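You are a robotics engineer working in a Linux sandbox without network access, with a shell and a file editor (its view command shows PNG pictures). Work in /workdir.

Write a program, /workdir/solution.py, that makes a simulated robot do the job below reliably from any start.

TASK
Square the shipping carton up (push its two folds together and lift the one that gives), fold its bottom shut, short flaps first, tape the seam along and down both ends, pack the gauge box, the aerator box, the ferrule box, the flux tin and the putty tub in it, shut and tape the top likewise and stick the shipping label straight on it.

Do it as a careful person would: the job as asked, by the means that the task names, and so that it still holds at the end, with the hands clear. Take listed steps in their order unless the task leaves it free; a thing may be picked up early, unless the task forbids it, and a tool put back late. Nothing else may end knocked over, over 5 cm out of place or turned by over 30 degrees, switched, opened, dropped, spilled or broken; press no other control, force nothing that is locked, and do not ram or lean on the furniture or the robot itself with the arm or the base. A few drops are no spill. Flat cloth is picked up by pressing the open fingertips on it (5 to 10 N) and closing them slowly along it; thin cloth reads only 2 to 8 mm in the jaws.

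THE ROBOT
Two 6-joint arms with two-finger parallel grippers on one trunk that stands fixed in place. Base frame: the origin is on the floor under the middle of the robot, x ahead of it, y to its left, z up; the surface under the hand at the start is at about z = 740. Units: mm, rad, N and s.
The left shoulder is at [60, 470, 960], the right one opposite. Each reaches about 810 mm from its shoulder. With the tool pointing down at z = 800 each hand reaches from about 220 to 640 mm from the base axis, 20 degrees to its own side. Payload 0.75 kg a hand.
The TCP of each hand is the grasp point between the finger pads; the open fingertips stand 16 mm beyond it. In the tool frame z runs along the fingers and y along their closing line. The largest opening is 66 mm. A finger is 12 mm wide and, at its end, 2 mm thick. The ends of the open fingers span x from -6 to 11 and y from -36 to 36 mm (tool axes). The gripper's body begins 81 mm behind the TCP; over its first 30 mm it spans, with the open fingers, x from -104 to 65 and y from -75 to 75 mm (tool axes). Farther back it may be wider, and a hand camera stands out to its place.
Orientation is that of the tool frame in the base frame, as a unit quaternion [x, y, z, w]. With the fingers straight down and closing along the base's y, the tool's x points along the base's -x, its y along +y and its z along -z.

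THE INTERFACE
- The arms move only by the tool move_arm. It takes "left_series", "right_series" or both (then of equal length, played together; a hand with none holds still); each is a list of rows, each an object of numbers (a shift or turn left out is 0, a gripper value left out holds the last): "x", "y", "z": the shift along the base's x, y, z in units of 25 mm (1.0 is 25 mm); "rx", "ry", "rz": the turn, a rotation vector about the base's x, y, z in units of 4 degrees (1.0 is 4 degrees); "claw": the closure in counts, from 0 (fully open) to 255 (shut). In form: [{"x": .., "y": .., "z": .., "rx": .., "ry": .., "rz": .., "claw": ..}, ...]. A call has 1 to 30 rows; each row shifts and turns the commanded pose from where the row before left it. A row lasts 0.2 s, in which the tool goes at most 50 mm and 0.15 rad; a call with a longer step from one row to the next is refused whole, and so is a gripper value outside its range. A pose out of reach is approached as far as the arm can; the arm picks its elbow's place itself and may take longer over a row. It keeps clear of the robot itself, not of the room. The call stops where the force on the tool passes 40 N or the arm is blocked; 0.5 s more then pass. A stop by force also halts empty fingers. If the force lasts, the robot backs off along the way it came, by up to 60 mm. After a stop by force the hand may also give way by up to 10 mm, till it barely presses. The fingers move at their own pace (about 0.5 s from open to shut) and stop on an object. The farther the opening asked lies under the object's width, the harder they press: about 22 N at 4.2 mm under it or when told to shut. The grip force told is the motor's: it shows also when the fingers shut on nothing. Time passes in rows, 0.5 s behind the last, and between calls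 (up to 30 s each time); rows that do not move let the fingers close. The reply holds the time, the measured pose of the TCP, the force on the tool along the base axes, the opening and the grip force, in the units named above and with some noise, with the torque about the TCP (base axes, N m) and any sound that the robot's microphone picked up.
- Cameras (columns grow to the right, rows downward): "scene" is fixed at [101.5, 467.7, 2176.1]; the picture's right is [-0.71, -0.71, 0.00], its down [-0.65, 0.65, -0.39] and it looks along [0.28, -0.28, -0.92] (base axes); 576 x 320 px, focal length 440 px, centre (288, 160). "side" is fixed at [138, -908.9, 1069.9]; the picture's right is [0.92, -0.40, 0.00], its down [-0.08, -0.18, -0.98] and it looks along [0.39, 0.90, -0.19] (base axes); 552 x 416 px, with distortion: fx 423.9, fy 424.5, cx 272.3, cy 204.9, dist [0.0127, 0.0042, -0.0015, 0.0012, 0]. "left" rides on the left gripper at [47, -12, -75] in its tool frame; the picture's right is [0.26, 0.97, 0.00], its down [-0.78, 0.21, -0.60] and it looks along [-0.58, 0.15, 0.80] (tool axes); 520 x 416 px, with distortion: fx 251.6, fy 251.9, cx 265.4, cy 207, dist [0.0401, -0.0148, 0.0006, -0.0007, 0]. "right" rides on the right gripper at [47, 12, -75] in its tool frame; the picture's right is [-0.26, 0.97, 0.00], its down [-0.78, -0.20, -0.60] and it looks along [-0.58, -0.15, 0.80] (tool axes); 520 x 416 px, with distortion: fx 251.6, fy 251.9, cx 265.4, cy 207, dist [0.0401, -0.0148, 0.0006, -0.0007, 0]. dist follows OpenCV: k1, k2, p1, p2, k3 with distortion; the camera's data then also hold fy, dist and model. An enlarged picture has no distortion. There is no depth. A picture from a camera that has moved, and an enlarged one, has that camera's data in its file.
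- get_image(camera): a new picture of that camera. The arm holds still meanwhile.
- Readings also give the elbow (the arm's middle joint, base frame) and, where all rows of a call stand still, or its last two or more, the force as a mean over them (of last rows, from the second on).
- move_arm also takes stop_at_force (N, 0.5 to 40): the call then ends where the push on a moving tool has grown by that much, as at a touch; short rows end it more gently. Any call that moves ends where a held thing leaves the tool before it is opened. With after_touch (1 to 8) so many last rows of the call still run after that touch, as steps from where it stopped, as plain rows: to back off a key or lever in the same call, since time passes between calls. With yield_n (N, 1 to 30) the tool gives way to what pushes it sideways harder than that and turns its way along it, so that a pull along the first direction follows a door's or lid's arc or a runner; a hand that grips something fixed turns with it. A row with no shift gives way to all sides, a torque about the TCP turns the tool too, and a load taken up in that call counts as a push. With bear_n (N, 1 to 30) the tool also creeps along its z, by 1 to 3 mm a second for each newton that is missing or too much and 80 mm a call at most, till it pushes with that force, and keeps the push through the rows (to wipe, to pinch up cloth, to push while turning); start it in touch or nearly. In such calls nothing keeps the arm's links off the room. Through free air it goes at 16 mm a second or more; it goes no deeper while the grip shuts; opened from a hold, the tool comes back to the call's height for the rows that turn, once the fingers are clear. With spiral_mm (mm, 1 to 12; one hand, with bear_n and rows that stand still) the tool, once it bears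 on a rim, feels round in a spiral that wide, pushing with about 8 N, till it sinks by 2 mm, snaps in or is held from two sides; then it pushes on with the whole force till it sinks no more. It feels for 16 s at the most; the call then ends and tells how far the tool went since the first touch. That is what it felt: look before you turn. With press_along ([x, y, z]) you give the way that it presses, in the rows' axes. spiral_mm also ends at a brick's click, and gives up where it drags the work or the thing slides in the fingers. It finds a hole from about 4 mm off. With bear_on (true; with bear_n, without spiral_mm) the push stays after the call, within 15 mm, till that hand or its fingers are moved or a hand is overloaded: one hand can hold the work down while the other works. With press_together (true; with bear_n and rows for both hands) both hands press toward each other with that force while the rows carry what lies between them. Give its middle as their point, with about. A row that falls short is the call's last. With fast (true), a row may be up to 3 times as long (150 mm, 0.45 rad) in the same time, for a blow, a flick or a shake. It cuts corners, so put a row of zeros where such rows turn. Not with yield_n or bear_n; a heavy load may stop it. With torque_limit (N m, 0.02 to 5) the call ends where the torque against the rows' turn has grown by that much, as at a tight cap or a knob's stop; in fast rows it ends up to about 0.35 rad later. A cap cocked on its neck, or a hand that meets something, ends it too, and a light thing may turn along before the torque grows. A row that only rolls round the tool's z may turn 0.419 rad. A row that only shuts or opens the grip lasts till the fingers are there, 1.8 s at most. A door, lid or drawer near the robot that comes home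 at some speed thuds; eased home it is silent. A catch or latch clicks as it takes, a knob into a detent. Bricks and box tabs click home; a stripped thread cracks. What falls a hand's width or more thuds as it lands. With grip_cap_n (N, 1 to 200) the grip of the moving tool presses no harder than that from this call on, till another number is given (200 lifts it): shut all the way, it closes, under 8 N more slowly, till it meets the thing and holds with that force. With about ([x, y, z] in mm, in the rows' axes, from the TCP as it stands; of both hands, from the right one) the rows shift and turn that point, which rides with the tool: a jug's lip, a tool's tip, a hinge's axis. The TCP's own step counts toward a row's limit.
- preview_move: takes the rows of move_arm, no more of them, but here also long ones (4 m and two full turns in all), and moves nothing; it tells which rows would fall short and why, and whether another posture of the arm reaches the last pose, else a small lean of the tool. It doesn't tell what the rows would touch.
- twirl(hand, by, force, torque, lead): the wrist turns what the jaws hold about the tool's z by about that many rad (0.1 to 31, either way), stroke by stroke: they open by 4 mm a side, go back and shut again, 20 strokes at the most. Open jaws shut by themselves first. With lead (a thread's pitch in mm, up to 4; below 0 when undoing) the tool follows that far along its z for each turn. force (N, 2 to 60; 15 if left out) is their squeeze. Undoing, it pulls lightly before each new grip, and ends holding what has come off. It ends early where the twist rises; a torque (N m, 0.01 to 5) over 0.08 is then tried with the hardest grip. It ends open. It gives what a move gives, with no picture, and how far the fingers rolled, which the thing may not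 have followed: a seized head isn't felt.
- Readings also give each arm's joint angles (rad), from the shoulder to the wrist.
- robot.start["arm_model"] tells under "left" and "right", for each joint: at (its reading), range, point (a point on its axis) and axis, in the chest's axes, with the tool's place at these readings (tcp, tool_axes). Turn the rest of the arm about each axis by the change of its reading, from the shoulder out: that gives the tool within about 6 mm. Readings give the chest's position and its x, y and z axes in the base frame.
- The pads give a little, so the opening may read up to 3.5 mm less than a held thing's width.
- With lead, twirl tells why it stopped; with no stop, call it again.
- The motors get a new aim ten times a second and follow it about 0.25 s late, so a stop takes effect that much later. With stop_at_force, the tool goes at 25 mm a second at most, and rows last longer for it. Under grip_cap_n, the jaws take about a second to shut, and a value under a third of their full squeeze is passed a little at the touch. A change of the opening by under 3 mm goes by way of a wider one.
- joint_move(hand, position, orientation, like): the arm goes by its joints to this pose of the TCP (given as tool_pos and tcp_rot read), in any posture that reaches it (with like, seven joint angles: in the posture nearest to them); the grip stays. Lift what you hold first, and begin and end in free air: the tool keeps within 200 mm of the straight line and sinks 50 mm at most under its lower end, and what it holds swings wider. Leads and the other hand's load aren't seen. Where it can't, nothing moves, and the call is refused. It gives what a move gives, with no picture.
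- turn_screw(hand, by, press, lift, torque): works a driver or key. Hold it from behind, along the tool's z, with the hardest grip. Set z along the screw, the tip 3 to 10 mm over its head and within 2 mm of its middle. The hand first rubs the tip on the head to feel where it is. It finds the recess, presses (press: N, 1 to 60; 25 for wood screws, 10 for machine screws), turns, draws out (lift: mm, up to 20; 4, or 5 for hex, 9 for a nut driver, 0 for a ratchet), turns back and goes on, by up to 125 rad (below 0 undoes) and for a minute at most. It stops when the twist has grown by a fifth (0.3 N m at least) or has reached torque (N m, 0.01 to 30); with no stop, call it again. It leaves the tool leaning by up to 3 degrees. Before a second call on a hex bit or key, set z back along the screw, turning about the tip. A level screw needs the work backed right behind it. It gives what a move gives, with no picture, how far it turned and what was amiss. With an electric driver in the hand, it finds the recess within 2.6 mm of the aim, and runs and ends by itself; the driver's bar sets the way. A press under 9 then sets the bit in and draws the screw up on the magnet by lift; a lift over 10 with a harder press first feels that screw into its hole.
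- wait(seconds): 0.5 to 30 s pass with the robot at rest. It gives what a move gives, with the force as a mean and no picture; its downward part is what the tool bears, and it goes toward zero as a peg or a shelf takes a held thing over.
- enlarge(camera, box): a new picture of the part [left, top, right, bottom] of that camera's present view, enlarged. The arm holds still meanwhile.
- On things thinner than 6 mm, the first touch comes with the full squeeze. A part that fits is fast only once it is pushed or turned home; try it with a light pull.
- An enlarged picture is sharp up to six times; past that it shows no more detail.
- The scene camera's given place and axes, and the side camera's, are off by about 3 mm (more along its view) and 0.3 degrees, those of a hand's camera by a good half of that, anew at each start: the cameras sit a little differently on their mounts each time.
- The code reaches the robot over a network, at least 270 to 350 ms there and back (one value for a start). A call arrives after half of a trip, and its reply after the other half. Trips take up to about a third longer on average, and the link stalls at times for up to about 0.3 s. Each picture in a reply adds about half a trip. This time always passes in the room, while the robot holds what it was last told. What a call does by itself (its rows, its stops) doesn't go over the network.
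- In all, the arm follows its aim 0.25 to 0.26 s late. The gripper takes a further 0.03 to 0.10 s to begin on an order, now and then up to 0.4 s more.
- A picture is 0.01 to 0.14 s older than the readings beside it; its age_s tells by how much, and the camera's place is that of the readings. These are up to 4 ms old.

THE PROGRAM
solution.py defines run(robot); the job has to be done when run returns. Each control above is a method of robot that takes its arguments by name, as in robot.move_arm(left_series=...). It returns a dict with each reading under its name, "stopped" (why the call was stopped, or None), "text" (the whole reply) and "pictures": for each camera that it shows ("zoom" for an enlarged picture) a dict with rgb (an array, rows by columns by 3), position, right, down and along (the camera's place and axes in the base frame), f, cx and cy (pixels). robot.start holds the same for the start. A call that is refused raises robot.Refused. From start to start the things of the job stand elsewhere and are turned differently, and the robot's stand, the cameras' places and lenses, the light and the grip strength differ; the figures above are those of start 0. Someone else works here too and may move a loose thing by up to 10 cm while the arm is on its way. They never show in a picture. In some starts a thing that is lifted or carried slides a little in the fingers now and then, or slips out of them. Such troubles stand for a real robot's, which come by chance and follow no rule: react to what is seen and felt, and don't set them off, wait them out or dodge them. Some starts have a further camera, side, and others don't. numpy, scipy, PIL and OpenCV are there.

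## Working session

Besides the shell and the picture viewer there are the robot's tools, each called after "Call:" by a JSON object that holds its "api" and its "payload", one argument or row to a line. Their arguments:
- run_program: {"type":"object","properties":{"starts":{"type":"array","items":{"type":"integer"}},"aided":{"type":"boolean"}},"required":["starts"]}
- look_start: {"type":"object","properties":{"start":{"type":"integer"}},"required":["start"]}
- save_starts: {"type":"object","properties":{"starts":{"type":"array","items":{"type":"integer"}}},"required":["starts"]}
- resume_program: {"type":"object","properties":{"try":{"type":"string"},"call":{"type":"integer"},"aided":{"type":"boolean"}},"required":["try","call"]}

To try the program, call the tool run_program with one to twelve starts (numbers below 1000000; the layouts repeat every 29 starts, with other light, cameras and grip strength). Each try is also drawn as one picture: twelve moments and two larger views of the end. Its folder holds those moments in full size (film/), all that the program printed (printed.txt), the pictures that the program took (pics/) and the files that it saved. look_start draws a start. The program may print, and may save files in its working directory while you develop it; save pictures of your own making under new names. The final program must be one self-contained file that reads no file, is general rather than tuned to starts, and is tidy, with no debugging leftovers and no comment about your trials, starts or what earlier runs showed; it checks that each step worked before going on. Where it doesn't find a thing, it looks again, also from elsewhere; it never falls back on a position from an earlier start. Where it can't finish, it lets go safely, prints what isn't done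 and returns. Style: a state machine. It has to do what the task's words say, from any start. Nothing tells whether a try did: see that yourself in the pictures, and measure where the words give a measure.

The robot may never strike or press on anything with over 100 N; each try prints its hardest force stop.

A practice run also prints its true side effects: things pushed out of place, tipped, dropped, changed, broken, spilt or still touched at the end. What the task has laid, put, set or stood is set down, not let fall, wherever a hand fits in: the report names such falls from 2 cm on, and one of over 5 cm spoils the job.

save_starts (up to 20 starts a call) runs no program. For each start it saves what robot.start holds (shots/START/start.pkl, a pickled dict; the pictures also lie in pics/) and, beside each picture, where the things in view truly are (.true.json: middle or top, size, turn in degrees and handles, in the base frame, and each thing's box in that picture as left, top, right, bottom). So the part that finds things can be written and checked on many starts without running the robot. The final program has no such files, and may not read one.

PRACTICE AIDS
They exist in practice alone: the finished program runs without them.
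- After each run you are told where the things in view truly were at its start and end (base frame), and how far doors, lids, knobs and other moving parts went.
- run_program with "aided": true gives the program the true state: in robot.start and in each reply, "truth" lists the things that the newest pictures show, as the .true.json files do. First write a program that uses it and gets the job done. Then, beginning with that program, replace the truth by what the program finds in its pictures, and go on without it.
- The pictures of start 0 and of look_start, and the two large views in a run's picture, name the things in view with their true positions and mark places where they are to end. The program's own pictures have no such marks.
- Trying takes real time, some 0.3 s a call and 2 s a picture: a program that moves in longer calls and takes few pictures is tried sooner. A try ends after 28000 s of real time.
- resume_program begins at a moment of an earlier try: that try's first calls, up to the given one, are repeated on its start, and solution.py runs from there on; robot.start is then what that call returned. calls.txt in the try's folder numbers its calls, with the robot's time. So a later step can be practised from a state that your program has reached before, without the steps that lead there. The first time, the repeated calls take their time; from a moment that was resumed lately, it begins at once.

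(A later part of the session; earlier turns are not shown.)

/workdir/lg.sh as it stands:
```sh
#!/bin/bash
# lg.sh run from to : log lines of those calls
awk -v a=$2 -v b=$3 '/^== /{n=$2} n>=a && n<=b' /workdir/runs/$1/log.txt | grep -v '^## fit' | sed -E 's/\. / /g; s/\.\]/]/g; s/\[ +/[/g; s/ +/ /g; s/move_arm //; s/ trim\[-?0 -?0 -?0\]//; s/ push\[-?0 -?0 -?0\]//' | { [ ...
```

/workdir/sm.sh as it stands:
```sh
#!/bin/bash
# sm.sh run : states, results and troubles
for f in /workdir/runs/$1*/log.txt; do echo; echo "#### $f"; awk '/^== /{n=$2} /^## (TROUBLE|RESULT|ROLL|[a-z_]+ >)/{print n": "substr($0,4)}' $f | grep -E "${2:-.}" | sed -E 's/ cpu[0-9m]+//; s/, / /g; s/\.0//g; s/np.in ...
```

```bash
cd /workdir && cat fin/f_eye.py
```

```text
# ---------------------------------------------------------------- looking for things

SCENE = 'scene'
CAMERA = vec(47, 0, -75)   # a hand's camera, in the tool's axes
RESTS = (vec(215, 400, 1000), vec(200, 190, 960))
LOOKOUTS = [vec(x, y, TABLE) for x in (400, 620) for y in (-450, -150, 150, 400)]


def remounted(camera, by):
    return Pose(camera.p + camera.R @ by[:3], camera.R @ spin(np.radians(by[3:])))


class Thing:
    """What a thing looks like, and the numbers of its shape: as last seen, or as expected till it is found."""

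    def __init__(self, name, colours, shape, x, spread, turns, bulk=None):
        self.name, self.colours, self.turns, self.found = name, colours, turns, False
        self.become(shape, x, spread, bulk)

    def become(self, shape, x, spread, bulk=None, others=()):
        """others: what else the numbers after its place and heading may be."""
        self.shape, self.x, self.spread, self.bulk, self.others = shape, np.array(x, float), spread, bulk or shape, others

    def frame(self, z=TABLE):
        return Frame(level(self.x, z), self.x[2])

    def points(self):
        return np.vstack(self.shape(self.x))

    def paint(self, picture, card=0.0):
        """The picture as it is to be read for this thing, and how far each pixel may belong to it; card: the carton's pixels."""
        share, scale = picture.share(*self.colours), min(float(picture.scale(self.points().mean(0))), 2.5)
        disc = lambda radius: cv2.getStructuringElement(cv2.MORPH_ELLIPSE, (2 * math.ceil(radius * scale) + 1,) * 2)
        if self.name not in ('carton', 'gun'):   # there is print on it
            if self.name != 'label':
                near = cv2.dilate(cv2.morphologyEx(share, cv2.MORPH_OPEN, disc(1)), disc(30)) * (1 - card)
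                share = np.minimum(share + near * picture.share('white' if self.name in ITEMS else 'brown'), 1)
            share = cv2.morphologyEx(share, cv2.MORPH_CLOSE, disc(5 if self.name == 'signboard' else 2.5))
        if self.name == 'label':   # what is dark round it is its feeder, not an arm
            picture = copy.copy(picture)
            picture.dark = 0 * picture.dark
        return picture, share


class Eye:
    """Finds things. All places are as the scene camera has them; the arms are calibrated to agree."""

    def __init__(self, rig):
        self.rig = rig
        self.lens = {name: Picture(data) for name, data in rig.robot.start['pictures'].items()}
        self.table = {}   # its tint and lightness in each camera
        self.gauge(SCENE, self.lens[SCENE], vec(480, 0), 300)
        self.mount = {h: np.zeros(6) for h in SIDES}   # how a hand's camera sits off its given place
        tool = rig.arm[RIGHT].reading
        self.seat = Pose((self.lens[RIGHT].reported.p - tool.p) @ tool.R, tool.R.T @ self.lens[RIGHT].reported.R)
        self.things = {thing.name: thing for thing in (
            Thing('carton', ('brown',), lying_carton, (450, 0, -90, 2), (20, 20, 5, 0.1), range(-45, 46, 5)),
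            Thing('signboard', ('white',), signboard, (700, 0, 0), (30, 30, 8), range(-32, 33, 8)),
            Thing('gun', ('orange', 'red'), lying_gun, (400, -450, 0), (20, 20, 8), range(-180, 180, 10), gun_bulk),
            Thing('label', ('white',), solid(LABEL, TABLE + FEEDER[2]), (650, -380, 0), (20, 20, 8), range(-56, 57, 8), feeder),
            *(Thing(name, (item.colour,), lying_item(item), (480, 230, 0, 0), (10, 10, 0.01 if item.round else 8, 0.01),
                    [0] if item.round else range(0, 180, 10)) for name, item in ITEMS.items()))}

    def gauge(self, camera, picture, middle, reach):
        grey = picture.grey(middle, reach)
        self.table[camera] = grey, picture.lightness(grey, middle, reach, 105.0)

    def camera(self, h, picture, error=None, mount=None):
        """Where a hand's camera truly was."""
        return remounted(self.rig.arm[h].correct(picture.reported, picture.joints, error),
                         self.mount[h] if mount is None else mount)

    def look(self, camera, points, margin):
        """A new picture; that of the scene camera is enlarged round the points."""
        lens = self.lens[camera]
        low, high = np.zeros(2), lens.size
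        if camera == SCENE:
            pixels = lens.pixel(np.vstack([points + margin * heading(a) for a in range(0, 360, 45)]))
            low = np.clip(pixels.min(0), 0, lens.size - 60)
            high = np.clip(pixels.max(0), low + 60, lens.size)
        box = [int(k) for k in (*low, *high)]
        picture = Picture(self.rig.call('enlarge', camera=camera, box=box)['pictures']['zoom'])
        middle, reach = points.mean(0), max(np.ptp(points, axis=0).max() / 2 + margin, 150)
        if camera in SIDES:
            picture.joints = self.rig.arm[camera].joints
            picture.camera = self.camera(camera, picture)
        if camera not in self.table:
            self.gauge(camera, picture, middle, reach)
        grey, usual = self.table[camera]
        picture.develop(grey, min(max(picture.lightness(grey, middle, reach, usual), 0.7 * usual), 1.15 * usual))
        if camera == SCENE:
            picture.screen(np.vstack([arm.balls() for arm in self.rig.arm.values()]))
        return picture

    def match(self, picture, thing, reach, turns):
        """The best fit of a thing within reach of its last place, if it is a good one."""
        cover = lambda other: picture.cover(other.shape(other.x)) if other.found else 0.0
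        picture, share = thing.paint(picture, cover(self.things['carton']) if thing.name == 'signboard' else 0.0)
        for name in ('signboard', 'gun'):
            if thing.name not in (name, 'carton'):
                share = share * (1 - cover(self.things[name]))
        size = np.ptp(thing.points(), axis=0).max()
        cell, best = 3 if size < 150 else 5, Fit(thing.x, 0.0, 1.0)
        worth = lambda found: found.match * found.seen + 0.45 * (1 - found.seen)
        for rest in (thing.x[3:], *thing.others):
            mark, x = search(picture, share, thing.shape, np.r_[thing.x[:3], rest], reach, turns, cell)
            found = fit(picture, share, thing.shape, x, thing.spread, (2.5 * cell, 6, 4, 3))
            if mark > 0.3 and found.seen > 0.38 and worth(found) > worth(best) + 0.03:
                best = found
            if best.match > 0.85 and best.seen > 0.5:
                break
        return best if best.match > (0.42 if thing.name in (*ITEMS, 'signboard') else 0.6) else None

    def spot(self, name, picture, reach, anew=False):
        """Tells whether a picture shows the thing, and takes down where."""
        thing = self.things[name]
        anew = anew or not thing.found or len(thing.turns) == 1
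        found = self.match(picture, thing, reach, thing.turns if anew else range(-24, 25, 4))
        if found:
            thing.x, thing.found = found.x, True
            self.enter_up(name)
        return bool(found)

    def enter_up(self, name):
        thing = self.things[name]
        self.rig.room[name] = [bounds(part) for part in thing.bulk(thing.x)]

    def glance(self, name, camera, reach, anew=False):
        return self.spot(name, self.look(camera, self.things[name].points(), reach + 20), reach, anew)

    def find(self, name):
        """Looks for a thing: in the scene, again with the arms out of the way, and then from the hands."""
        thing, rig = self.things[name], self.rig
        if thing.found and self.glance(name, SCENE, 40):
            return thing.frame()
        free = [h for h in SIDES if not rig.arm[h].held]
        for rest in RESTS:
            self.rest(*free, where=rest)
            if self.glance(name, SCENE, 130 if thing.found and rest is RESTS[0] else 380, True):
                return thing.frame()
        for target in [thing.points().mean(0)] * thing.found + sorted(LOOKOUTS, key=lambda p: norm(p[:2] - thing.x[:2])):
            for h in free:
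                views = self.views(h, target) if target[1] * SIGN[h] > -200 else []
                if views:
                    rig.travel(h, min(views, key=lambda q: np.abs(q - rig.arm[h].q).sum()))
                    rig.wait(0.5)
                    thing.x[:2] = target[:2]
                    seen = self.glance(name, h, 200, True)
                    self.rest(h)
                    if seen:
                        return thing.frame()
                    break
        raise Trouble(f'the {name} is nowhere to be seen')

    def confirm(self):
        """Looks again, with the hands over it, whether the carton has been moved meanwhile."""
        thing = self.things['carton']
        as_it_was = copy.copy(thing)
        as_it_was.others = ()
        found = self.match(self.look(SCENE, thing.points(), 140), as_it_was, 120, range(-24, 25, 4))
        if found and Frame(level(found.x, TABLE), found.x[2]).apart(thing.frame()) > 14:
            raise Trouble('the carton is no longer where it was')

    def peer(self, h, target, facing):
        """A picture of a point of a wall from a hand's camera, or None if the arm has no view of it."""
        rig = self.rig
        views = self.views(h, target, 230, (40, 52), bearing(-facing) + vec(0, 25, -25))
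        if not views:
            return None
        rig.travel(h, min(views, key=lambda q: np.abs(q - rig.arm[h].q).sum()), OPEN)
        rig.wait(0.5)
        return self.look(h, target[None], 100)

    def rest(self, *hands, where=RESTS[0]):
        """Takes hands out of the scene camera's view of the table."""
        for h in hands:
            p = where * vec(1, SIGN[h], 1)
            if norm(self.rig.arm[h].goal.p - p) > 20:
                self.rig.enter(h, *([Pose(p, aim(-Z, x=side * Y))] for side in (1, -1)))

    def views(self, h, target, away=330, tilts=(12, 28, 42), azimuths=range(0, 360, 45)):
        """Postures in which a hand's camera sees a point from above it."""
        found, boxes, other = [], self.rig.obstacles(), self.rig.arm[OTHER[h]].balls()
        for tilt, azimuth, roll in itertools.product(tilts, azimuths, range(0, 360, 60)):
            way = heading(azimuth) * sin(tilt) - Z * cos(tilt)
            pose = touch(target - away * way, aim(way, x=heading(roll)) @ rot(Y, 22), CAMERA)
            found += [q for q in postures(h, pose)[:1] if slack(q) > 0.2 and clearance(arm_balls(h, q, OPEN), boxes, other) > away / 7]
        return found

    def calibrate(self, h):
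        """Finds how far an arm's readings are off, from varied views of the flat carton and of what lies beside it."""
        rig, carton = self.rig, self.things['carton']
        before = self.find('carton')
        beside = [thing.points().mean(0) for thing in self.things.values()
                  if thing.found and thing.name in (ITEMS if h == LEFT else ('gun', 'label'))]
        chosen, pictures = [], []
        for target, count in ((carton.points().mean(0), 5), (np.mean(beside or [carton.points().mean(0)], 0), 3)):
            views = np.array(self.views(h, target))
            for _ in range(count):
                apart = [np.linalg.norm(views - q, axis=1) for q, _ in chosen or [(rig.arm[h].q, None)]]
                chosen.append((views[np.min(apart, 0).argmax()], count == 5))
        while chosen:
            chosen.sort(key=lambda view: -np.abs(view[0] - rig.arm[h].q).max())
            q, centred = chosen.pop()
            rig.travel(h, q, OPEN)
            rig.wait(0.5)
            pictures.append((self.look(h, carton.points(), 100), centred))
        self.rest(h)
        if self.find('carton').apart(before) > 5:
            raise Trouble('the carton was moved during the calibration')
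        self.adjust(h, pictures)

    def adjust(self, h, pictures):
        """Fits the errors of an arm and of its camera so that the pictures show the things where they are."""
        carton, arm = self.things['carton'], self.rig.arm[h]
        things = [thing for thing in self.things.values() if thing.found and thing.name != 'signboard']
        shapes = {thing: thing.shape(thing.x) for thing in things}
        painted = {(p, thing): thing.paint(p) for p, _ in pictures for thing in things
                   if thing is carton or p.shows(p.pixel(thing.points().mean(0)))}
        edges = {}
        for p in (p for p, centred in pictures if centred):
            x = search(*painted[p, carton], carton.shape, carton.x, 70, range(-12, 13, 3), 5)[1]
            x = fit(*painted[p, carton], carton.shape, x, carton.spread, (16, 12)).x
            edges[p, carton] = outline(*painted[p, carton], carton.shape(x), 14)[0]

        def errors(k):
            cameras = {p: self.camera(h, p, k[:9], k[9:15]) for p, _ in pictures}
            shapes[carton] = carton.shape(carton.x + vec(0, 0, k[15], 0))
            return np.concatenate([misfit(p, found, shapes[thing], cameras[p]) for (p, thing), found in edges.items()]) / 2

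        spread = vec(*[2.5] * 6, 8, 8, 4, *[1.5] * 3, *[0.2] * 3, 0.4)
        e = solve(errors, 0 * spread, 0 * spread, spread, 15, 4)
        for reach in (12, 8, 6, 4, 3):
            for (p, thing), (shown, share) in painted.items():
                p.camera = shown.camera = self.camera(h, p, e[:9], e[9:15])
                if (p, thing) in edges or reach < 10:
                    edges[p, thing] = outline(shown, share, shapes[thing], reach)[0]
            e = solve(errors, e, 0 * e, spread, reach / 6)
        if len(errors(e)) < 500 or np.median(np.abs(errors(e))) > 0.6:
            raise Trouble(f'the views from the {h} hand do not agree')
        arm.recalibrate(e[:9])
        self.mount[h] = e[9:15]

    def held_gun(self, axes, grip):
        """The roller's place and the gun's axes in the right tool's, if it was gripped with these axes at this point."""
        picture = self.look(RIGHT, np.array([level(self.rig.arm[RIGHT].goal.p, TABLE)]), 200)
        picture.camera = remounted(self.seat, self.mount[RIGHT])
        shares, spread = (picture.share('red'), picture.share('orange')), vec(8, 1.5, 5, 3, 8, 3)

        def seat(x):
            R = axes @ spin(np.radians(x[3:]))
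            return R @ (x[:3] - grip), R

        fits = []
        for droop, twist in itertools.product((2, 12, 22, 32), (0, -5)):
            x = expected = vec(0, -twist / 3, 0, 0, droop, twist)
            for reach in (10, 8, 6, 4, 3, 2):
                edges = [outline(picture, share, [part], reach)[0] for share, part in zip(shares, gun_parts(*seat(x)))]
                errors = lambda k: np.concatenate([misfit(picture, found, [part])
                                                   for found, part in zip(edges, gun_parts(*seat(k)))])
                x = solve(errors, x, expected, spread, reach / 4)
            fits.append((np.clip(1 - np.abs(errors(x)), 0, 1).sum(), x))
        mark, x = max(fits, key=lambda found: found[0])
        if mark < 20:
            raise Trouble('the tape gun is not to be seen in the fingers')
        handle, R = seat(x)
        return handle + R @ ROLLER, R
```

```bash
cd /workdir && ./sm.sh 068_start140 'slide|square|clear' 200; ./lg.sh 068_start140 138 172 | cut -c1-260;  ./sm.sh 068_start134 'slide|square|clear|stand' 200; ./lg.sh 068_start134 184 232 | cut -c1-260
```

```text
#### /workdir/runs/068_start140/log.txt
75: calibrate > clear 06:32 [473 -118 -90 2] lw=2 [[475 -115 742] -90 0]
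130: clear > slide 06:34 [473 -118 -90 2] lw=2 [[475 -115 742] -90 0]
133: slide > square 06:35 [473 -118 -90 2] lw=2 [[475 -115 742] -90 0]
171: TROUBLE square the carton does not open lw=2 [[476 -102 742] -90 0]
202: square > square 06:38 [475 -79 -90 20] lw=22 [[476 -102 742] -90 0]
204: square > clear 06:38 [473 -86 -90 21] lw=22 [[475 -83 742] -89 0]
216: clear > slide 06:38 [473 -86 -90 21] lw=22 [[475 -83 742] -89 0]
228: slide > slide 06:39 [495 -70 -97 21] lb=1 lw=20 [[496 -70 742] -96 0]
232: slide > square 06:39 [495 -73 -96 20] lb=1 lw=20 [[496 -70 742] -96 0]
252: square > square 06:40 [496 -63 -96 87] lw=94 [[502 -63 742] -95 0]
254: square > stand 06:40 [501 -65 -95 93] lw=94 [[502 -63 742] -95 0]

138 16 l t295.6 | l p[609 199 1058] miss[0 -1 1] r0 F[-6 4 1] w63.0
139 joint_move t297.5 | l p[531 71 1066] miss[78 127 -8] r40 F[-7 4 -0] w63.0
140 10 l t300.3 | l p[466 10 835] miss[2 0 -2] r0 F[-9 7 1] w63.0
141 3 l t302.2 | l p[467 9 835] miss[1 1 -3] r0 F[-0 1 2] w0.0
142 enlarge scene
143 4 lr t304.4 | l p[469 12 760] miss[2 2 -3] r0 F[-8 5 4] w0.0 | r p[472 -425 761] miss[0 1 1] r0 F[0 0 4] w66.1
144 2 l t305.6 | l p[473 14 759] miss[-2 0 -2] r0 trim[1 1 -2] F[-9 7 3] w0.0
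145 7 l t307.9 | l p[470 17 741] miss[1 -4 1] r1 trim[1 1 -2] F[-16 21 25] push[-0 -5 -14] w0.0
146 5 r t309.8 | r p[469 -425 742] miss[3 2 -1] r0 F[-6 -1 15] push[0 0 -5] w65.5
147 1 r t310.7 | r p[469 -425 742] miss[2 1 -1] r0 trim[0 0 1] F[-4 -1 9] push[0 0 2] w65.2
148 8 r t313.2 | r p[473 -405 742] miss[-1 3 -1] r1 trim[0 0 1] F[-2 -8 8] push[0 5 -0] w65.9 |## SPAN 416.8 61
149 7 r t315.5 | r p[472 -406 744] miss[0 -3 -2] r1 trim[0 0 1] F[-8 2 9] push[0 0 -2] w66.0
150 5 r t317.3 | r p[473 -395 745] miss[-1 -9 -2] r1 trim[0 0 1] F[-7 -4 4] push[0 6 -0] w66.0
151 12 r t320.7 | r p[472 -395 769] miss[-0 -10 -1] r1 trim[0 0 1] F[7 -6 -5] push[0 8 -0] w66.0
152 4 r t322.4 | r p[471 -390 771] miss[1 -15 -3] r2 trim[0 0 1] F[4 -11 -3] push[0 14 -0] w66.0 |## SPAN 404.2 61
153 12 r t325.6 | r p[471 -414 743] miss[1 -1 -1] r0 trim[0 0 1] F[-2 -2 8] w65.4 |## RESULT catch False 
154 6 r t327.7 | r p[472 -412 743] miss[0 7 -1] r2 trim[0 0 1] F[-7 -10 11] push[0 5 -0] w65.4 |## SPAN 421.1 65
155 7 r t330.0 | r p[471 -413 744] miss[1 -3 -2] r0 trim[0 0 1] F[-6 2 8] push[0 0 -2] w65.6
156 5 r t331.8 | r p[472 -398 744] miss[-0 -14 -2] r1 trim[0 0 1] F[0 -2 4] push[0 6 -0] w66.2
157 12 r t335.0 | r p[470 -395 767] miss[2 -17 1] r1 trim[0 0 1] F[5 -3 -5] push[0 8 -0] w66.2
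158 4 r t336.8 | r p[469 -394 767] miss[3 -18 0] r2 trim[0 0 1] F[5 -9 -5] push[0 14 -0] w66.2 |## SPAN 404.6 65
159 12 r t340.1 | r p[471 -421 743] miss[1 -2 -1] r0 trim[0 0 1] F[-1 -1 8] w65.3 |## RESULT catch False 
160 6 r t342.1 | r p[472 -419 743] miss[0 7 -1] r2 trim[0 0 1] F[-0 -10 9] push[0 5 -0] w65.1 |## SPAN 428.2 59
161 8 r t344.6 | r p[472 -422 745] miss[0 -2 -2] r0 trim[0 0 1] F[-8 2 8] push[0 0 -2] w65.9
162 5 r t346.4 | r p[471 -399 746] miss[1 -20 -3] r2 trim[0 0 1] F[-4 1 3] push[0 6 -0] w66.0
163 12 r t349.6 | r p[470 -394 769] miss[2 -25 -1] r2 trim[0 0 1] F[7 -1 -5] push[0 8 -0] w66.0
164 4 r t351.3 | r p[466 -377 771] miss[6 -41 -3] r4 trim[0 0 1] F[7 -1 -5] push[0 14 -0] w66.0 |## SPAN 388.5 59
165 13 r t354.7 | r p[469 -429 743] miss[3 -1 -1] r0 trim[0 0 1] F[-4 -1 9] w65.4 |## RESULT catch False 
166 6 r t356.7 | r p[471 -424 743] miss[1 5 -1] r2 trim[0 0 1] F[-2 -9 8] push[0 5 -0] w65.4 |## SPAN 432.9 63
167 8 r t359.2 | r p[471 -426 745] miss[1 -2 -2] r0 trim[0 0 1] F[-11 2 10] push[0 0 -2] w65.5
168 5 r t361.0 | r p[472 -406 745] miss[-0 -17 -2] r2 trim[0 0 1] F[-1 -1 2] push[0 6 -0] w65.9
169 12 r t364.2 | r p[470 -400 770] miss[2 -24 -2] r2 trim[0 0 1] F[7 -1 -6] push[0 8 -0] w65.9
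170 4 r t365.8 | r p[466 -382 772] miss[6 -42 -4] r4 trim[0 0 1] F[7 0 -4] push[0 14 -0] w65.9 |## SPAN 393.1 63
171 12 r t369.1 | r p[471 -434 743] miss[1 -0 -1] r0 trim[0 0 1] F[-3 -1 8] w65.5 |## RESULT catch False  |## TROUBLE square the carton does not open lw=2 [[476.0, -102.0, 742.0], -90.0, 0]
172 get_image side

#### /workdir/runs/068_start134/log.txt
80: calibrate > clear 06:32 [461 5 -96 2] lw=2 [[465 8 742] -96 0]
138: clear > slide 06:34 [461 5 -96 2] lw=2 [[465 8 742] -96 0]
153: slide > slide 06:35 [480 -10 -90 2] lw=2 [[484 -4 742] -91 0]
157: slide > square 06:35 [480 -7 -91 2] lw=2 [[484 -4 742] -91 0]
188: square > square 06:37 [481 19 -91 20] lw=23 [[483 15 742] -91 0]
202: TROUBLE square the carton does not open lw=12 [[486 14 742] -90 0]
217: TROUBLE square a move was cut short: stopped in row 3 (right hand): the force on the tool passed its limit at 40 N (the reading lw=72 [[494 37 742] -90 0]
236: square > square 06:39 [482 46 -94 87] lw=88 [[491 45 742] -92 0]
238: square > stand 06:39 [487 43 -92 87] lw=88 [[491 45 742] -92 0]
255: stand > place 06:40 [380 -30 -90 88 -5 -5 0 0] lb=-6 lw=90 rb=-1 [[295 -26 876] -91 90]

184 14 r t399.2 | r p[476 -241 844] miss[1 -11 -6] r1 trim[0 2 5] F[-1 -7 -3] push[0 9 -2] w66.1 |## SPAN 386.3 55 |## RESULT catch True 
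185 16 r t403.4 | r p[473 -135 911] miss[6 -12 -4] r1 trim[0 2 5] F[-7 -9 0] push[0 5 -3] w66.1
186 wait t414.3
187 16 rl t418.4 | l p[488 134 739] miss[-7 -10 3] r1 F[-3 5 5] push[-0 -0 -4] w0.3 | r p[479 -263 808] miss[-3 0 -4] r1 trim[0 2 5] F[2 -1 4] w66.1
188 6 rl t420.4 | l p[482 130 828] miss[-1 -5 4] r1 F[-1 1 -4] w0.3 | r p[476 -291 899] miss[-0 -2 -5] r0 trim[0 2 5] F[-0 1 -4] w66.1 |## square > square cpu1m164 06:37 [481, 19, -91, 20] lw=23 [[483.0, 15.0, 742.0], -91.0, 0]
189 wait t421.8 |## MARK square@189
190 enlarge scene |## spot carton True [479 10.6 -91 24.3] true [483.0, 15.0, 742.0] -91.0 lw=23 
191 14 r t426.4 | r p[475 -285 881] miss[1 -2 0] r1 F[1 1 3] w66.1
192 1 l t427.6 | l p[476 133 828] miss[-0 -1 1] r0 F[9 -5 -4] w0.3
193 enlarge scene
194 4 lr t430.2 | l p[476 143 755] miss[3 -0 2] r0 F[-4 1 4] w0.3 | r p[478 -284 828] miss[-1 1 2] r1 F[2 -0 3] w66.1
195 2 lr t431.5 | l p[480 142 757] miss[-1 1 -0] r0 trim[2 -0 1] F[-7 3 3] w0.3 | r p[477 -284 827] miss[-0 0 3] r1 trim[-1 0 1] F[2 -1 -0] w66.1
196 7 l t433.9 | l p[478 145 738] miss[1 -3 4] r1 trim[2 -0 1] F[-7 10 18] push[-0 -5 -14] w0.3
197 7 r t436.1 | r p[478 -248 797] miss[-1 -2 -0] r0 trim[-1 0 1] F[-7 -2 3] w66.1
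198 3 r t438.1 | r p[480 -246 799] miss[-3 -3 -2] r0 trim[-1 0 1] F[-0 -0 1] w20.5 | !! stopped in row 3 (right hand): the held thing left the tool; the commanded pose is now the measured one
199 1 lr t439.9 | l p[477 145 739] miss[1 -3 3] r1 trim[2 -0 1] F[5 6 8] push[-0 -5 -14] w0.3 | r p[477 -249 795] miss[0 -1 1] r0 trim[-1 0 1] F[5 2 -4] w20.4
200 30 r t447.3 | r p[478 -138 878] miss[1 10 19] r3 trim[-1 0 1] F[-8 -16 9] push[0 7 -15] w55.2
201 6 r t449.4 | r p[489 -129 883] miss[-10 26 16] r3 trim[-1 0 1] F[-12 -23 20] push[0 6 -20] w57.0
202 19 r t454.1 | r p[479 -270 876] miss[-2 1 2] r0 trim[-1 0 1] F[-1 0 -4] w65.5 |## TROUBLE square the carton does not open lw=12 [[486.0, 14.0, 742.0], -90.0, 0]
203 get_image side
204 enlarge side |## lw=12 [[486.0, 14.0, 742.0], -90.0, 0]
205 9 lr t458.1 | l p[460 182 848] miss[2 1 2] r0 F[8 -4 -4] w0.3 | r p[481 -270 874] miss[-2 0 2] r0 F[-4 -0 1] w65.5
206 wait t459.5 |## MARK square@206
207 enlarge scene |## spot carton True [481.3 10.8 -90.1 15.5] true [486.0, 14.0, 742.0] -90.0 lw=12 
208 1 r t461.7 | r p[486 -287 880] miss[-4 1 1] r0 F[-8 -1 1] w65.5
209 2 l t463.1 | l p[472 132 829] miss[4 0 -0] r0 F[-8 3 2] w0.3
210 enlarge scene
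211 4 lr t465.5 | l p[477 141 756] miss[2 1 1] r0 F[-3 0 3] w0.3 | r p[486 -287 829] miss[-3 4 1] r1 F[1 0 3] w65.5
212 2 lr t466.9 | l p[479 142 756] miss[-0 0 1] r0 trim[2 1 1] F[-8 2 3] w0.3 | r p[483 -282 827] miss[-0 -1 3] r0 trim[-2 2 1] F[5 -1 -1] w65.5
213 7 l t469.1 | l p[478 145 738] miss[1 -3 4] r0 trim[2 1 1] F[-8 9 19] push[-0 -5 -14] w0.3
214 7 r t471.4 | r p[484 -248 796] miss[-0 -2 0] r0 trim[-2 2 1] F[-7 -2 4] w65.5
215 3 r t473.3 | r p[489 -251 797] miss[-5 1 0] r1 trim[-2 2 1] F[-0 -4 4] w20.8
216 30 r t480.7 | r p[490 -130 917] miss[-6 2 -20] r2 trim[-2 2 1] F[-12 -18 32] push[0 7 -15] w41.1
217 6 r t482.2 | r p[492 -123 921] miss[-8 21 -22] r3 trim[-2 2 1] F[2 -1 2] push[0 6 -20] w43.5 | !! stopped in row 3 (right hand): the force on the tool passed its limit at 40 N (the readings are from after the stop); the commanded pose is now the measured o
218 enlarge side |## lw=72 [[494.0, 37.0, 743.0], -90.0, 0]
219 10 lr t485.7 | l p[469 191 849] miss[3 3 1] r0 F[8 -4 -3] w0.3 | r p[473 -166 1022] miss[1 -2 1] r0 F[0 0 -5] w40.5
220 wait t487.1 |## MARK square@220
221 enlarge scene |## spot carton True [481.1 34.9 -93.8 17.6] true [486.0, 39.0, 742.0] -94.0 lw=15 
222 6 r t490.1 | r p[463 -261 883] miss[0 -1 -2] r0 F[2 1 4] w40.5
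223 3 r t491.7 | r p[463 -261 881] miss[1 -0 -0] r0 F[3 0 2] w66.0
224 3 l t493.2 | l p[481 153 830] miss[4 3 -0] r0 F[-9 4 2] w0.3
225 enlarge scene
226 4 lr t495.8 | l p[486 165 757] miss[1 2 -0] r0 F[-5 2 4] w0.3 | r p[464 -259 832] miss[0 0 -2] r1 F[1 -0 3] w66.0
227 2 l t497.1 | l p[487 166 756] miss[-0 0 1] r1 trim[1 1 -0] F[-7 1 3] w0.3
228 7 l t499.4 | l p[485 169 738] miss[2 -3 4] r1 trim[1 1 -0] F[-4 10 17] push[-0 -5 -14] w0.3
229 7 r t501.7 | r p[467 -224 798] miss[-1 -1 -2] r0 F[-6 -3 3] w66.0
230 3 r t503.3 | r p[468 -224 798] miss[-2 -1 -2] r0 F[-4 -1 3] w20.7
231 30 r t511.0 | r p[468 -105 886] miss[7 1 11] r2 F[-10 -16 14] push[0 7 -15] w51.1
232 6 r t513.1 | r p[474 -85 892] miss[2 7 7] r2 F[-9 -15 24] push[0 6 -20] w54.4
```

```bash
cd /workdir && for f in runs/06[28]_start*/log.txt; do grep -A8 'MARK square' $f | grep 'spot carton' | grep -v 'lw=2 ' | sed -E 's/## spot carton True//; s/ +/ /g' | awk -v f=$f '{print substr(f,6,12), $0}' ; done | grep -E 'lw=[1-5][0-9] ' | cut -c1-120; for f in runs/068_start*/log.txt; do echo -n "$f "; grep -E '^   r .*push\[.* -(19|20)\.\]' $f | head -3 | sed -E 's/.*(miss\[[^]]*\]).*(F\[[^]]*\]).*/\1 \2/' | tr '\n' ' '; echo; done
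```

```text
062_start44/  [480.1 30.7 -90.2 26. ] true [489.0, 30.0, 742.0] -90.0 lw=26 
062_start45/  [ 487.1 69.8 -104.5 25.4] true [489.0, 77.0, 742.0] -104.0 lw=24 
062_start46/  [ 485.5 81.8 -103.4 24.9] true [477.0, 77.0, 742.0] -103.0 lw=24 
062_start46/  [ 477.2 50.2 -101.8 24. ] true [469.0, 45.0, 742.0] -102.0 lw=23 
062_start48/  [481.9 -29.8 -91. 21.5] true [481.0, -27.0, 742.0] -90.0 lw=20 
062_start48/  [478. 10.1 -92. 25.4] true [476.0, 12.0, 742.0] -91.0 lw=25 
062_start50/  [470.7 43.7 -90.2 24.8] true [475.0, 38.0, 742.0] -90.0 lw=24 
062_start51/  [ 485.2 85.9 -104.7 24.6] true [489.0, 88.0, 742.0] -105.0 lw=24 
062_start51/  [ 476.5 49. -103. 23.8] true [480.0, 51.0, 742.0] -103.0 lw=23 
062_start52/  [ 467.6 0.4 -104. 26.2] true [467.0, 2.0, 742.0] -104.0 lw=26 
062_start53/  [448.2 -23.2 -90.3 26.2] true [442.0, -26.0, 742.0] -90.0 lw=24 
062_start53/  [449.8 13.3 -90.7 43.5] true [443.0, 9.0, 747.0] -91.0 lw=44 
062_start53/  [449.1 14.5 -91.1 23.6] true [443.0, 12.0, 742.0] -91.0 lw=21 
062_start54/  [451. 26.4 -89.7 20.5] true [453.0, 22.0, 742.0] -90.0 lw=20 
062_start54/  [451.4 71.4 -90.2 40.6] true [453.0, 67.0, 742.0] -90.0 lw=40 
068_start114  [483.5 59.5 -97. 23.3] true [483.0, 52.0, 742.0] -97.0 lw=22 
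068_start115  [ 485.3 94.8 -102.9 19.2] true [479.0, 89.0, 742.0] -103.0 lw=22 
068_start115  [ 480.7 45.4 -103.6 18.3] true [475.0, 40.0, 742.0] -104.0 lw=21 
068_start118  [484.2 -26.1 -90.3 26.2] true [478.0, -43.0, 742.0] -91.0 lw=22 
068_start119  [ 468.1 72.9 -102.3 22.4] true [464.0, 70.0, 742.0] -102.0 lw=22 
068_start123  [482.7 46.7 -90.5 22.5] true [485.0, 45.0, 742.0] -90.0 lw=21 
068_start133  [449.7 96.7 -89.7 23.9] true [452.0, 100.0, 742.0] -89.0 lw=24 
068_start133  [ 482. 50.2 -103. 22.4] true [485.0, 53.0, 742.0] -103.0 lw=22 
068_start134  [479. 10.6 -91. 24.3] true [483.0, 15.0, 742.0] -91.0 lw=23 
068_start134  [481.3 10.8 -90.1 15.5] true [486.0, 14.0, 742.0] -90.0 lw=12 
068_start134  [481.1 34.9 -93.8 17.6] true [486.0, 39.0, 742.0] -94.0 lw=15 
068_start136  [480.3 1.7 -89.3 21.4] true [487.0, 7.0, 742.0] -89.0 lw=22 
068_start140  [473.5 -86.2 -89.6 21.5] true [475.0, -83.0, 742.0] -89.0 lw=22 
068_start140  [495. -73.4 -96.5 20.2] true [496.0, -70.0, 742.0] -96.0 lb=1 lw=20 
068_start141  [485.6 0.4 -89.9 20.9] true [485.0, -2.0, 742.0] -90.0 lw=21 
068_start142  [451.2 1.1 -90.2 21.9] true [443.0, -3.0, 742.0] -90.0 lw=22 
runs/068_start114/log.txt miss[ 5. -5.  1.] F[-6. -9. 21.] 
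runs/068_start115/log.txt miss[5. 2. 7.] F[-11. -15.  23.] 
runs/068_start118/log.txt miss[-3. 15.  6.] F[-13. -19.  24.] 
runs/068_start119/log.txt miss[1. 2. 3.] F[-10. -16.  22.] 
runs/068_start122/log.txt 
runs/068_start123/log.txt miss[ 4. -8.  0.] F[-6. -7. 21.] 
runs/068_start133/log.txt miss[2. 1. 5.] F[-10. -14.  21.] 
runs/068_start134/log.txt miss[-10.  26.  16.] F[-12. -23.  20.] miss[ -8.  21. -22.] F[ 2. -1.  2.] miss[2. 7. 7.] F[ -9. -15.  24.] 
runs/068_start136/log.txt miss[-6.  7.  4.] F[ -2. -12.  24.] 
runs/068_start140/log.txt miss[-1.  3.  4.] F[-5. -9. 21.] 
runs/068_start141/log.txt miss[-0.  8.  7.] F[-12. -16.  23.] 
runs/068_start142/log.txt miss[2. 0. 3.] F[ -9. -12.  22.] 
```

```bash
cd /workdir && ./lg.sh 068_start122 86 118 | cut -c1-260; echo; ./lg.sh 068_start134 496 520 | cut -c1-300
```

```text
86 enlarge scene |## spot ferrule box True [634.3 123.3 56.8 0 ] true [638.0, 124.0, 754.0] -123.0 
87 enlarge scene |## spot flux tin True [427.5 444.8 -0 0 ] true [430.0, 446.0, 752.0] 71.0 
88 enlarge scene |## spot putty tub True [510.6 294.8 -0 0 ] true [513.0, 296.0, 759.0] 10.0 
89 enlarge scene |## spot ferrule box True [634.2 123.3 56.7 0 ] true [638.0, 124.0, 754.0] -123.0 
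90 16 l t189.3 | l p[633 128 851] miss[-2 -1 -2] r0 F[-13 8 -0] w65.8
91 3 l t190.8 | l p[634 127 851] miss[-3 -0 -1] r0 F[-8 5 0] w62.1
92 2 l t191.9 | l p[630 130 842] miss[1 -3 8] r1 trim[-2 -0 -1] F[10 -7 0] w62.1
93 wait t193.2
94 enlarge left |## spot ferrule box True [635.1 128 56.3 0 ] true [638.0, 124.0, 754.0] -123.0 
95 3 l t195.3 | l p[630 127 793] miss[1 1 -1] r0 F[0 -0 3] w62.1
96 6 l t197.3 | l p[638 124 757] miss[-1 -0 -4] r0 F[-12 8 4] w62.1
97 2 l t198.5 | l p[638 124 754] miss[-2 0 -1] r0 trim[-1 -0 -3] F[-4 2 2] w62.1
98 3 l t200.3 | l p[640 123 757] miss[-3 2 -4] r1 trim[-1 -0 -3] F[-1 1 3] w0.3
99 3 l t202.2 | l p[639 123 754] miss[-2 1 -1] r1 trim[-1 -0 -3] F[3 -3 2] w65.8
100 3 l t203.5 | l p[637 127 836] miss[0 -3 6] r1 trim[-1 -0 -3] F[2 -1 -4] w65.8 |## TROUBLE clear the fingers missed the ferrule box lw=2 [[425.0, 85.0, 742.0], -90.0, 0]
101 get_image side
102 enlarge side |## lw=2 [[425.0, 85.0, 742.0], -90.0, 0]
103 wait t205.7 |## MARK clear@103
104 enlarge scene |## spot carton True [422.9 84.1 -90.1 2.5] true [425.0, 85.0, 742.0] -90.0 lw=2 
105 enlarge scene |## spot gauge box True [300.4 317.5 24.8 0 ] true [303.0, 319.0, 758.0] -156.0 
106 enlarge scene |## spot aerator box False [300.9 496.1 54.5 0 ] true [304.0, 497.0, 755.0] 56.0 
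107 23 lr t213.0 | l p[224 397 986] miss[1 0 -1] r0 F[4 -2 2] w65.8 | r p[194 -185 935] miss[-0 -2 2] r0 F[-0 -4 1] w66.1
108 10 r t215.9 | r p[209 -398 977] miss[1 -2 3] r0 F[3 4 2] w66.1
109 enlarge scene |## spot aerator box False [300.9 496.1 54.5 0 ] true [304.0, 497.0, 755.0] 56.0 
110 10 l t219.3 | l p[212 189 946] miss[-3 -2 -1] r0 F[-2 5 -0] w65.8
111 10 r t222.1 | r p[195 -189 936] miss[0 -1 4] r0 F[-3 -5 -1] w66.1
112 enlarge scene |## spot aerator box True [301 496.2 54.4 0 ] true [304.0, 497.0, 755.0] 56.0 
113 enlarge scene |## spot ferrule box True [669.4 99.7 58.2 0 ] true [673.0, 100.0, 754.0] -124.0 
114 enlarge scene |## spot flux tin True [427.5 444.8 -0 0 ] true [430.0, 446.0, 752.0] 71.0 
115 enlarge scene |## spot putty tub True [510.6 295 -0 0 ] true [513.0, 296.0, 759.0] 10.0 
116 enlarge scene |## spot ferrule box True [669.3 99.6 57.8 0 ] true [673.0, 100.0, 754.0] -124.0 
117 enlarge scene |## spot ferrule box True [669.1 99.6 58.4 0 ] true [673.0, 100.0, 754.0] -124.0  |## TROUBLE clear no hand can get at the ferrule box lw=2 [[425.0, 85.0, 742.0], -90.0, 0]
118 enlarge side |## lw=2 [[425.0, 85.0, 742.0], -90.0, 0]


496 2 l t1198.6 | l p[339 326 848] miss[-1 -1 1] r1 F[1 -0 2] w53.8
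497 3 l t1200.0 | l p[339 327 846] miss[-0 -1 3] r1 F[2 -1 3] w62.2
498 2 l t1201.3 | l p[336 327 846] miss[2 -2 3] r1 trim[-0 -1 2] F[2 -1 -2] w62.2
499 wait t1202.7
500 enlarge left |## spot ferrule box True [340.3 304 90.1 0 ] true [346.0, 309.0, 754.0] 90.0 
501 enlarge scene |## spot ferrule box True [341.2 334.1 89.4 0 ] true [346.0, 309.0, 754.0] 90.0 
502 1 l t1205.4 | l p[339 326 846] miss[-1 -0 3] r1 F[0 0 3] w62.2
503 2 l t1206.7 | l p[336 328 846] miss[2 -2 3] r1 trim[-0 -0 2] F[5 -2 -2] w62.2
504 wait t1208.1
505 enlarge left |## spot ferrule box True [340.4 303.9 89.8 0 ] true [346.0, 309.0, 754.0] 90.0 
506 enlarge scene |## spot ferrule box True [341.2 334.1 89.6 0 ] true [346.0, 309.0, 754.0] 90.0 
507 1 l t1210.7 | l p[337 327 846] miss[1 -1 3] r0 F[2 -0 2] w62.2
508 2 l t1212.1 | l p[337 327 846] miss[1 -1 3] r0 trim[1 -1 2] F[0 1 -2] w62.2
509 wait t1213.5
510 enlarge left |## spot ferrule box True [340.5 304.1 90.1 0 ] true [346.0, 309.0, 754.0] 90.0 
511 enlarge scene |## spot ferrule box True [341.2 334.1 89.4 0 ] true [346.0, 309.0, 754.0] 90.0 
512 1 l t1216.1 | l p[337 327 846] miss[1 -1 3] r0 F[-1 0 3] w62.2
513 2 l t1217.4 | l p[337 327 846] miss[2 -1 3] r1 trim[1 -1 2] F[-5 2 -1] w62.2
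514 wait t1218.8
515 enlarge left |## spot ferrule box True [340.2 303.8 89.9 0 ] true [346.0, 309.0, 754.0] 90.0  |## TROUBLE pack the ferrule box does not keep its place bb=90 bt=-57 fb=90 ft=-60 lb=90 lw=88 rb=90 [[395.0, -31.0, 792.0], -179.0, 90]
516 enlarge side |## bb=90 bt=-57 fb=90 ft=-60 lb=90 lw=88 rb=90 [[395.0, -31.0, 792.0], -179.0, 90]
517 wait t1221.5 |## MARK pack@517
518 enlarge scene |## spot ferrule box True [341.2 334.1 89.4 0 ] true [346.0, 309.0, 754.0] 90.0 
519 1 lr t1223.3 | l p[339 326 846] miss[-0 -0 4] r0 F[1 -1 2] w62.2 | r p[209 -412 983] miss[1 3 -0] r0 F[2 3 3] w0.3
520 2 l t1224.6 | l p[334 328 846] miss[4 -2 4] r1 trim[-0 -0 2] F[1 -0 -4] w62.2
```

```bash
cd /workdir && cat fin/k_tape.py fin/l_label.py; grep -n "ITEMS = " -A8 fin/d_things.py
```

```text
# ---------------------------------------------------------------- taping

class Taping:
    """The right hand runs the gun up one end, along the seam and down the other; the left holds the carton."""

    DIP, GRIP = 48, 40   # the fingers' slant to the handle, and their place on it

    def __init__(self, rig, eye):
        self.rig, self.eye, self.arm = rig, eye, rig.arm[RIGHT]
        self.home = None      # where the gun lay
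        self.in_hand = None   # its axes in the tool's

    def grasps(self, gun, along):
        """Ways down to the handle and up again; some are curved or a little askew, to spare the wrist."""
        R = aim(gun.u * cos(self.DIP) - Z * sin(self.DIP), x=gun.u)
        grasps = [Pose(gun.at(along, 0, -2), rot(Z, askew) @ R, ZERO, OPEN) for askew in (0, 7, -7)]
        return [[shifted(grasp, 180 * Z + aside * gun.v), shifted(grasp, 75 * Z + 0.4 * aside * gun.v),
                 shifted(grasp, 45 * Z), grasp] for grasp in grasps for aside in (0, -40, 40, -80, 80)]

    def take(self):
        rig, thing = self.rig, self.eye.things['gun']
        for _ in range(4):
            gun = self.eye.find('gun')
            plans = self.grasps(Frame(level(gun.origin, GUN_LEVEL), gun.yaw), self.GRIP)
            i = rig.enter(RIGHT, *plans, but=('gun', 'table', 'trunk'), bias=0.01)
            rig.go(RIGHT, plans[i][1], step=20, still=2)
            if self.eye.glance('gun', RIGHT, 25) and thing.frame().apart(gun) < 25:
                break
        else:
            raise Trouble('the tape gun does not keep its place')
        seen = thing.frame(GUN_LEVEL)
        self.home = self.home or seen
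        high, low, over, grasp = self.grasps(seen, self.GRIP)[i]
        rig.go(RIGHT, over, step=15)
        rig.settle(RIGHT)
        rig.go(RIGHT, grasp, step=10)
        rig.settle(RIGHT)
        if not rig.clasp(RIGHT, 22):
            rig.grip({RIGHT: OPEN})
            rig.go(RIGHT, over, high)
            raise Trouble('the fingers missed the handle of the tape gun')
        rig.room.pop('gun', None)
        self.arm.weight, self.arm.held, self.in_hand = 2.5, (np.array([[100, 0, 100, 60]]),), np.eye(3)
        rig.go(RIGHT, *[pose._replace(gap=None) for pose in (over, low, high)], step=15, still=3)
        self.measure()

    def has_gun(self):
        if self.in_hand is not None and not 15 < self.arm.width < 42:
            self.in_hand = None
            self.arm.let_go()
        return self.in_hand is not None

    def measure(self):
        """Finds how the gun sits in the fingers."""
        if not self.has_gun():
            raise Trouble('the tape gun has left the fingers')
        axes = aim(X * cos(self.DIP) - Z * sin(self.DIP), x=X).T
        self.arm.point, self.in_hand = self.eye.held_gun(axes, vec(self.GRIP, 0, -2))
        self.arm.held = (np.column_stack([self.arm.point + GUN_BALLS[:, :3] @ self.in_hand.T, GUN_BALLS[:, 3]]),)

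    def put_back(self):
        rig = self.rig
        self.measure()
        along = float((-self.arm.point @ self.in_hand + ROLLER)[0])
        plans = [[pose._replace(gap=None) for pose in plan] for plan in self.grasps(self.home, along)]
        self.arm.point = TIP
        high, low, over, grasp = plans[rig.enter(RIGHT, *plans, but=('table', 'trunk'), bias=0.01)]
        rig.go(RIGHT, low, over, step=15)
        rig.settle(RIGHT)
        self.arm.weight = 0.0
        rig.go(RIGHT, shifted(grasp, 1 * Z), step=6, still=1)
        rig.grip({RIGHT: OPEN})
        self.arm.let_go()
        self.in_hand, self.eye.things['gun'].x[:] = None, (*self.home.origin[:2], self.home.yaw)
        self.eye.enter_up('gun')
        rig.go(RIGHT, over, low, high, step=20)

    def roller(self, top, s, z, slant, along=0.0, down=0.0):
        """The pose with the roller s along the stroke and z over the carton's top, pushing as given."""
        nose = rot(top.v, slant) @ -Z
        R = np.column_stack([nose, np.cross(-top.v, nose), -top.v]) @ self.in_hand.T
        return touch(top.at(-s, 0, z), R, self.arm.point, -along * top.u - down * Z)

    def roll(self, top, steps):
        """Goes through the steps and makes up after each for what the roller is off along the free axes."""
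        for free, *step in steps:
            self.rig.go(RIGHT, self.roller(top, *step), step=5, turn=3)
            miss = rot(Z, -top.yaw) @ self.arm.miss()
            self.rig.nudge(RIGHT, 0.7 * rot(Z, top.yaw) @ (miss * [axis in free for axis in 'uvz']))

    def holds(self, top):
        """The left hand on both flaps at the seam's end, on its way from there, and on the far flap's edge."""
        seam = touch(top.at(-85, 0), lean(top.u, 45), (9, 0, 16), -14 * Z, OPEN)
        aside = touch(top.at(-15, 66), lean(heading(top.yaw - 55), 50) @ rot(Z, -90), TIP, -16 * Z, 0)
        return seam, [shifted(seam, 30 * Z), shifted(aside, 45 * Z - 30 * top.u), shifted(aside, 20 * Z)], aside

    def hold(self, top):
        rig = self.rig
        seam, between, aside = self.holds(top)
        rig.enter(LEFT, [shifted(seam, 100 * Z), seam, *between, aside])
        self.eye.confirm()
        rig.go(LEFT, shifted(seam, 70 * Z))
        rig.settle(LEFT)
        rig.go(LEFT, shifted(seam, 27 * Z)._replace(push=-4 * Z), seam, step=8, still=1)

    def stroke(self, top):
        rig = self.rig
        rig.enter(RIGHT, [self.roller(top, *k) for k in ((-165, 50, -25), (-165, -30, -15), (-150, -44, -3),
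                                                         (-116, 12, -17), (146, 10, -50), (132, -42, -58))])
        self.measure()
        rig.go(RIGHT, self.roller(top, -165, -30, -15), self.roller(top, -150, -44, -3), step=15)
        rig.settle(RIGHT, rounds=3)
        self.roll(top, [('vz', -130, -40, -3, 4), ('vz', -130, -28, -5, 4), ('vz', -130, -10, -9, 4),
                        ('vz', -129, 6, -14, 3), ('v', -121, 13, -16, 2, 1), ('v', -104, 12, -17, 2, 5),
                        ('uv', -80, 12, -18, 2, 7), ('uv', -50, 12, -20, 2, 7), ('uv', -25, 12, -22, 2, 7)])
        _, between, aside = self.holds(top)
        rig.go(LEFT, *between, step=15)
        rig.settle(LEFT)
        rig.go(LEFT, aside, step=8, still=1)
        self.roll(top, [('uv', 20, 12, -28, 2, 7), ('uv', 65, 12, -34, 2, 7), ('uv', 105, 12, -40, 2, 7),
                        ('uv', 130, 12, -45, 2, 7), ('v', 146, 3, -52, 1, 4), ('v', 132, -3, -58, -3, 3),
                        ('v', 132, -18, -58, -4, 3), ('v', 132, -32, -58, -4, 3)])
        self.roll(top, [('uvz', 175, -45, -50), ('uvz', 190, 0, -45)])
        rig.go(RIGHT, self.roller(top, 150, 70, -30), step=15)
        rig.go(RIGHT, shifted(self.roller(top, 60, 90, -30), -120 * top.v))
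        rig.go(LEFT, shifted(aside, 40 * Z), shifted(aside, 120 * Z + 80 * top.v), step=20)

    def covered(self, picture, start, way, across, length):
        """For every 2 mm along a line of the carton, whether its colour is not that of the card beside it."""
        points = start + np.arange(1, length, 2)[:, None, None] * way + vec(-52, -42, -8, 8, 42, 52)[:, None] * across
        pixels = picture.pixel(points)
        colour = np.stack([picture.sample(picture.saturation, pixels) / 0.1, picture.sample(picture.hue, pixels) / 3.7], -1)
        return np.linalg.norm(colour[:, 2:4] - np.median(colour[:, [0, 1, 4, 5]], (0, 1)), axis=-1).min(1) > 1

    def inspect(self, top):
        """The share of the seam that is taped, and how much of the first 40 mm down each end that a hand has a view of."""
        picture = self.eye.look(SCENE, self.eye.things['carton'].points(), 30)
        share, ends = self.covered(picture, top.at(6 - LONG / 2, 0), top.u, top.v, LONG - 12).mean(), []
        for h, end in ((LEFT, -1), (RIGHT, 1)):
            edge = top.at(end * (LONG / 2 + BOARD), 0, -BOARD)
            picture = self.eye.peer(h, edge - 30 * Z, end * top.u)
            if picture:
                ends.append(2 * self.covered(picture, edge, -Z, top.v, 40).sum())
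            self.eye.rest(h)
        return share, ends


# ---------------------------------------------------------------- the label

class Labelling:
    """The right hand takes the label by its free end, lays it on the near flap and rubs it down."""

    ACROSS = -40   # from the seam to the label's middle

    def __init__(self, rig, eye):
        self.rig, self.eye, self.arm = rig, eye, rig.arm[RIGHT]
        self.roll = None

    def hand(self, frame, dip, roll):
        return lean(frame.u, dip) @ rot(Z, roll)

    def picks(self, label, roll):
        pinch = touch(label.at(-37, 0, 2), self.hand(label, 33, roll), gap=40)
        return [shifted(pinch, 70 * Z - 70 * label.u), shifted(pinch, 4 * Z - 35 * label.u), pinch,
                shifted(pinch, 15 * Z - 10 * label.u), shifted(pinch, 100 * Z - 100 * label.u)]

    def lays(self, top, roll):
        R = self.hand(top, 30, roll)
        arc = [touch(top.at(55 - 89 * cos(a), self.ACROSS, 89 * sin(a)), R) for a in (55, 45, 35, 25, 15, 6)]
        return [shifted(arc[0], 50 * Z), shifted(arc[0], 20 * Z), *arc]

    def take(self, top):
        rig, thing = self.rig, self.eye.things['label']
        for _ in range(4):
            self.eye.find('label')
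            label = thing.frame(TABLE + FEEDER[2])
            self.roll = max((90, -90), key=lambda k: min(rig.rate(RIGHT, self.picks(label, k), ('label',))[0],
                                                         rig.rate(RIGHT, self.lays(top, k))[0]))
            rig.enter(RIGHT, self.picks(label, self.roll))
            rig.settle(RIGHT, rounds=1)
            rig.wait(0.5)
            if self.eye.glance('label', RIGHT, 25) and thing.frame(label.origin[2]).apart(label) < 25:
                break
        else:
            raise Trouble('the label does not keep its place')
        _, before, pinch, up, away = self.picks(thing.frame(label.origin[2]), self.roll)
        rig.go(RIGHT, before, step=15)
        rig.settle(RIGHT)
        rig.go(RIGHT, pinch, step=8)
        rig.settle(RIGHT)
        rig.grip({RIGHT: 0})
        self.arm.held = (np.array([[0, 0, 50, 40]]),)
        rig.go(RIGHT, up._replace(gap=None), step=4, must=False)
        rig.go(RIGHT, away._replace(gap=None), step=10, must=False)
        if self.eye.glance('label', SCENE, 20):
            self.arm.let_go()
            raise Trouble('the label has stayed on its feeder')

    def put_back(self):
        _, before, pinch, up, away = self.picks(self.eye.things['label'].frame(TABLE + FEEDER[2]), self.roll)
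        self.rig.enter(RIGHT, [shifted(pinch, 90 * Z)._replace(gap=None)])
        self.rig.go(RIGHT, shifted(pinch, 4 * Z)._replace(gap=None), step=8)
        self.arm.let_go()
        self.rig.go(RIGHT, pinch, before, away, step=8)

    def lay(self, top):
        rig = self.rig
        high, over, *arc = self.lays(top, self.roll)
        rig.enter(RIGHT, [high, over, *arc])
        self.eye.confirm()
        rig.go(RIGHT, over, step=15)
        rig.settle(RIGHT, rounds=3)
        rig.follow({RIGHT: arc}, step=5)
        self.arm.let_go()
        rig.go(RIGHT, shifted(arc[-1], 5 * Z)._replace(gap=12), still=2)
        rig.go(RIGHT, shifted(arc[-1], 5 * Z - 40 * top.u), shifted(arc[-1], 60 * Z - 50 * top.u), step=4)

    def rub(self, top):
        """Presses the label down with both fingertips, from the end that was laid first."""
        rig = self.rig
        dab = lambda R, i, up, force=0: touch(top.at(i, self.ACROSS, up), R, (4, 0, 16), -force * Z, 40)
        options = [lean(top.u, 60), lean(top.v, 60)]
        R = options[rig.enter(RIGHT, *([dab(R, 44, 50), dab(R, 44, 0), dab(R, -48, 0)] for R in options), bias=0.1)]
        rig.go(RIGHT, dab(R, 44, 20), step=15)
        rig.settle(RIGHT, rounds=1)
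        for i in (44, 20, -2, -24, -48):
            rig.go(RIGHT, dab(R, i, 14), dab(R, i, 0), dab(R, i, 0, 8), dab(R, i, 0, 8), dab(R, i, 0, 8), dab(R, i, 14), step=6)
        rig.shift(RIGHT, 60 * Z)

    def askew(self, top):
        """By how many degrees the label on the carton is off its seam, or None if it is not seen there."""
        thing = self.eye.things['label']
        thing.become(solid(LABEL, top.origin[2]), (*top.at(0, self.ACROSS)[:2], top.yaw), thing.spread)
        return wrap(thing.x[2] - top.yaw, 90) if self.eye.glance('label', SCENE, 50) else None
20:ITEMS = {'gauge box': Item('green', vec(78, 54, 36), False), 'aerator box': Item('blue', vec(60, 45, 30), False),
21-         'ferrule box': Item('purple', vec(70, 40, 28), False), 'flux tin': Item('red', vec(54, 54, 24), True),
22-         'putty tub': Item('yellow', vec(54, 54, 38), True)}
23-LIES = ((0, 1, 2), (0, 2, 1), (1, 2, 0))   # an item's own axes along, across and up: flat, on its side, on its end
24-
25-
26-class Frame:
27-    """A place with a heading: u runs along it, v to the left of it."""
28-
```

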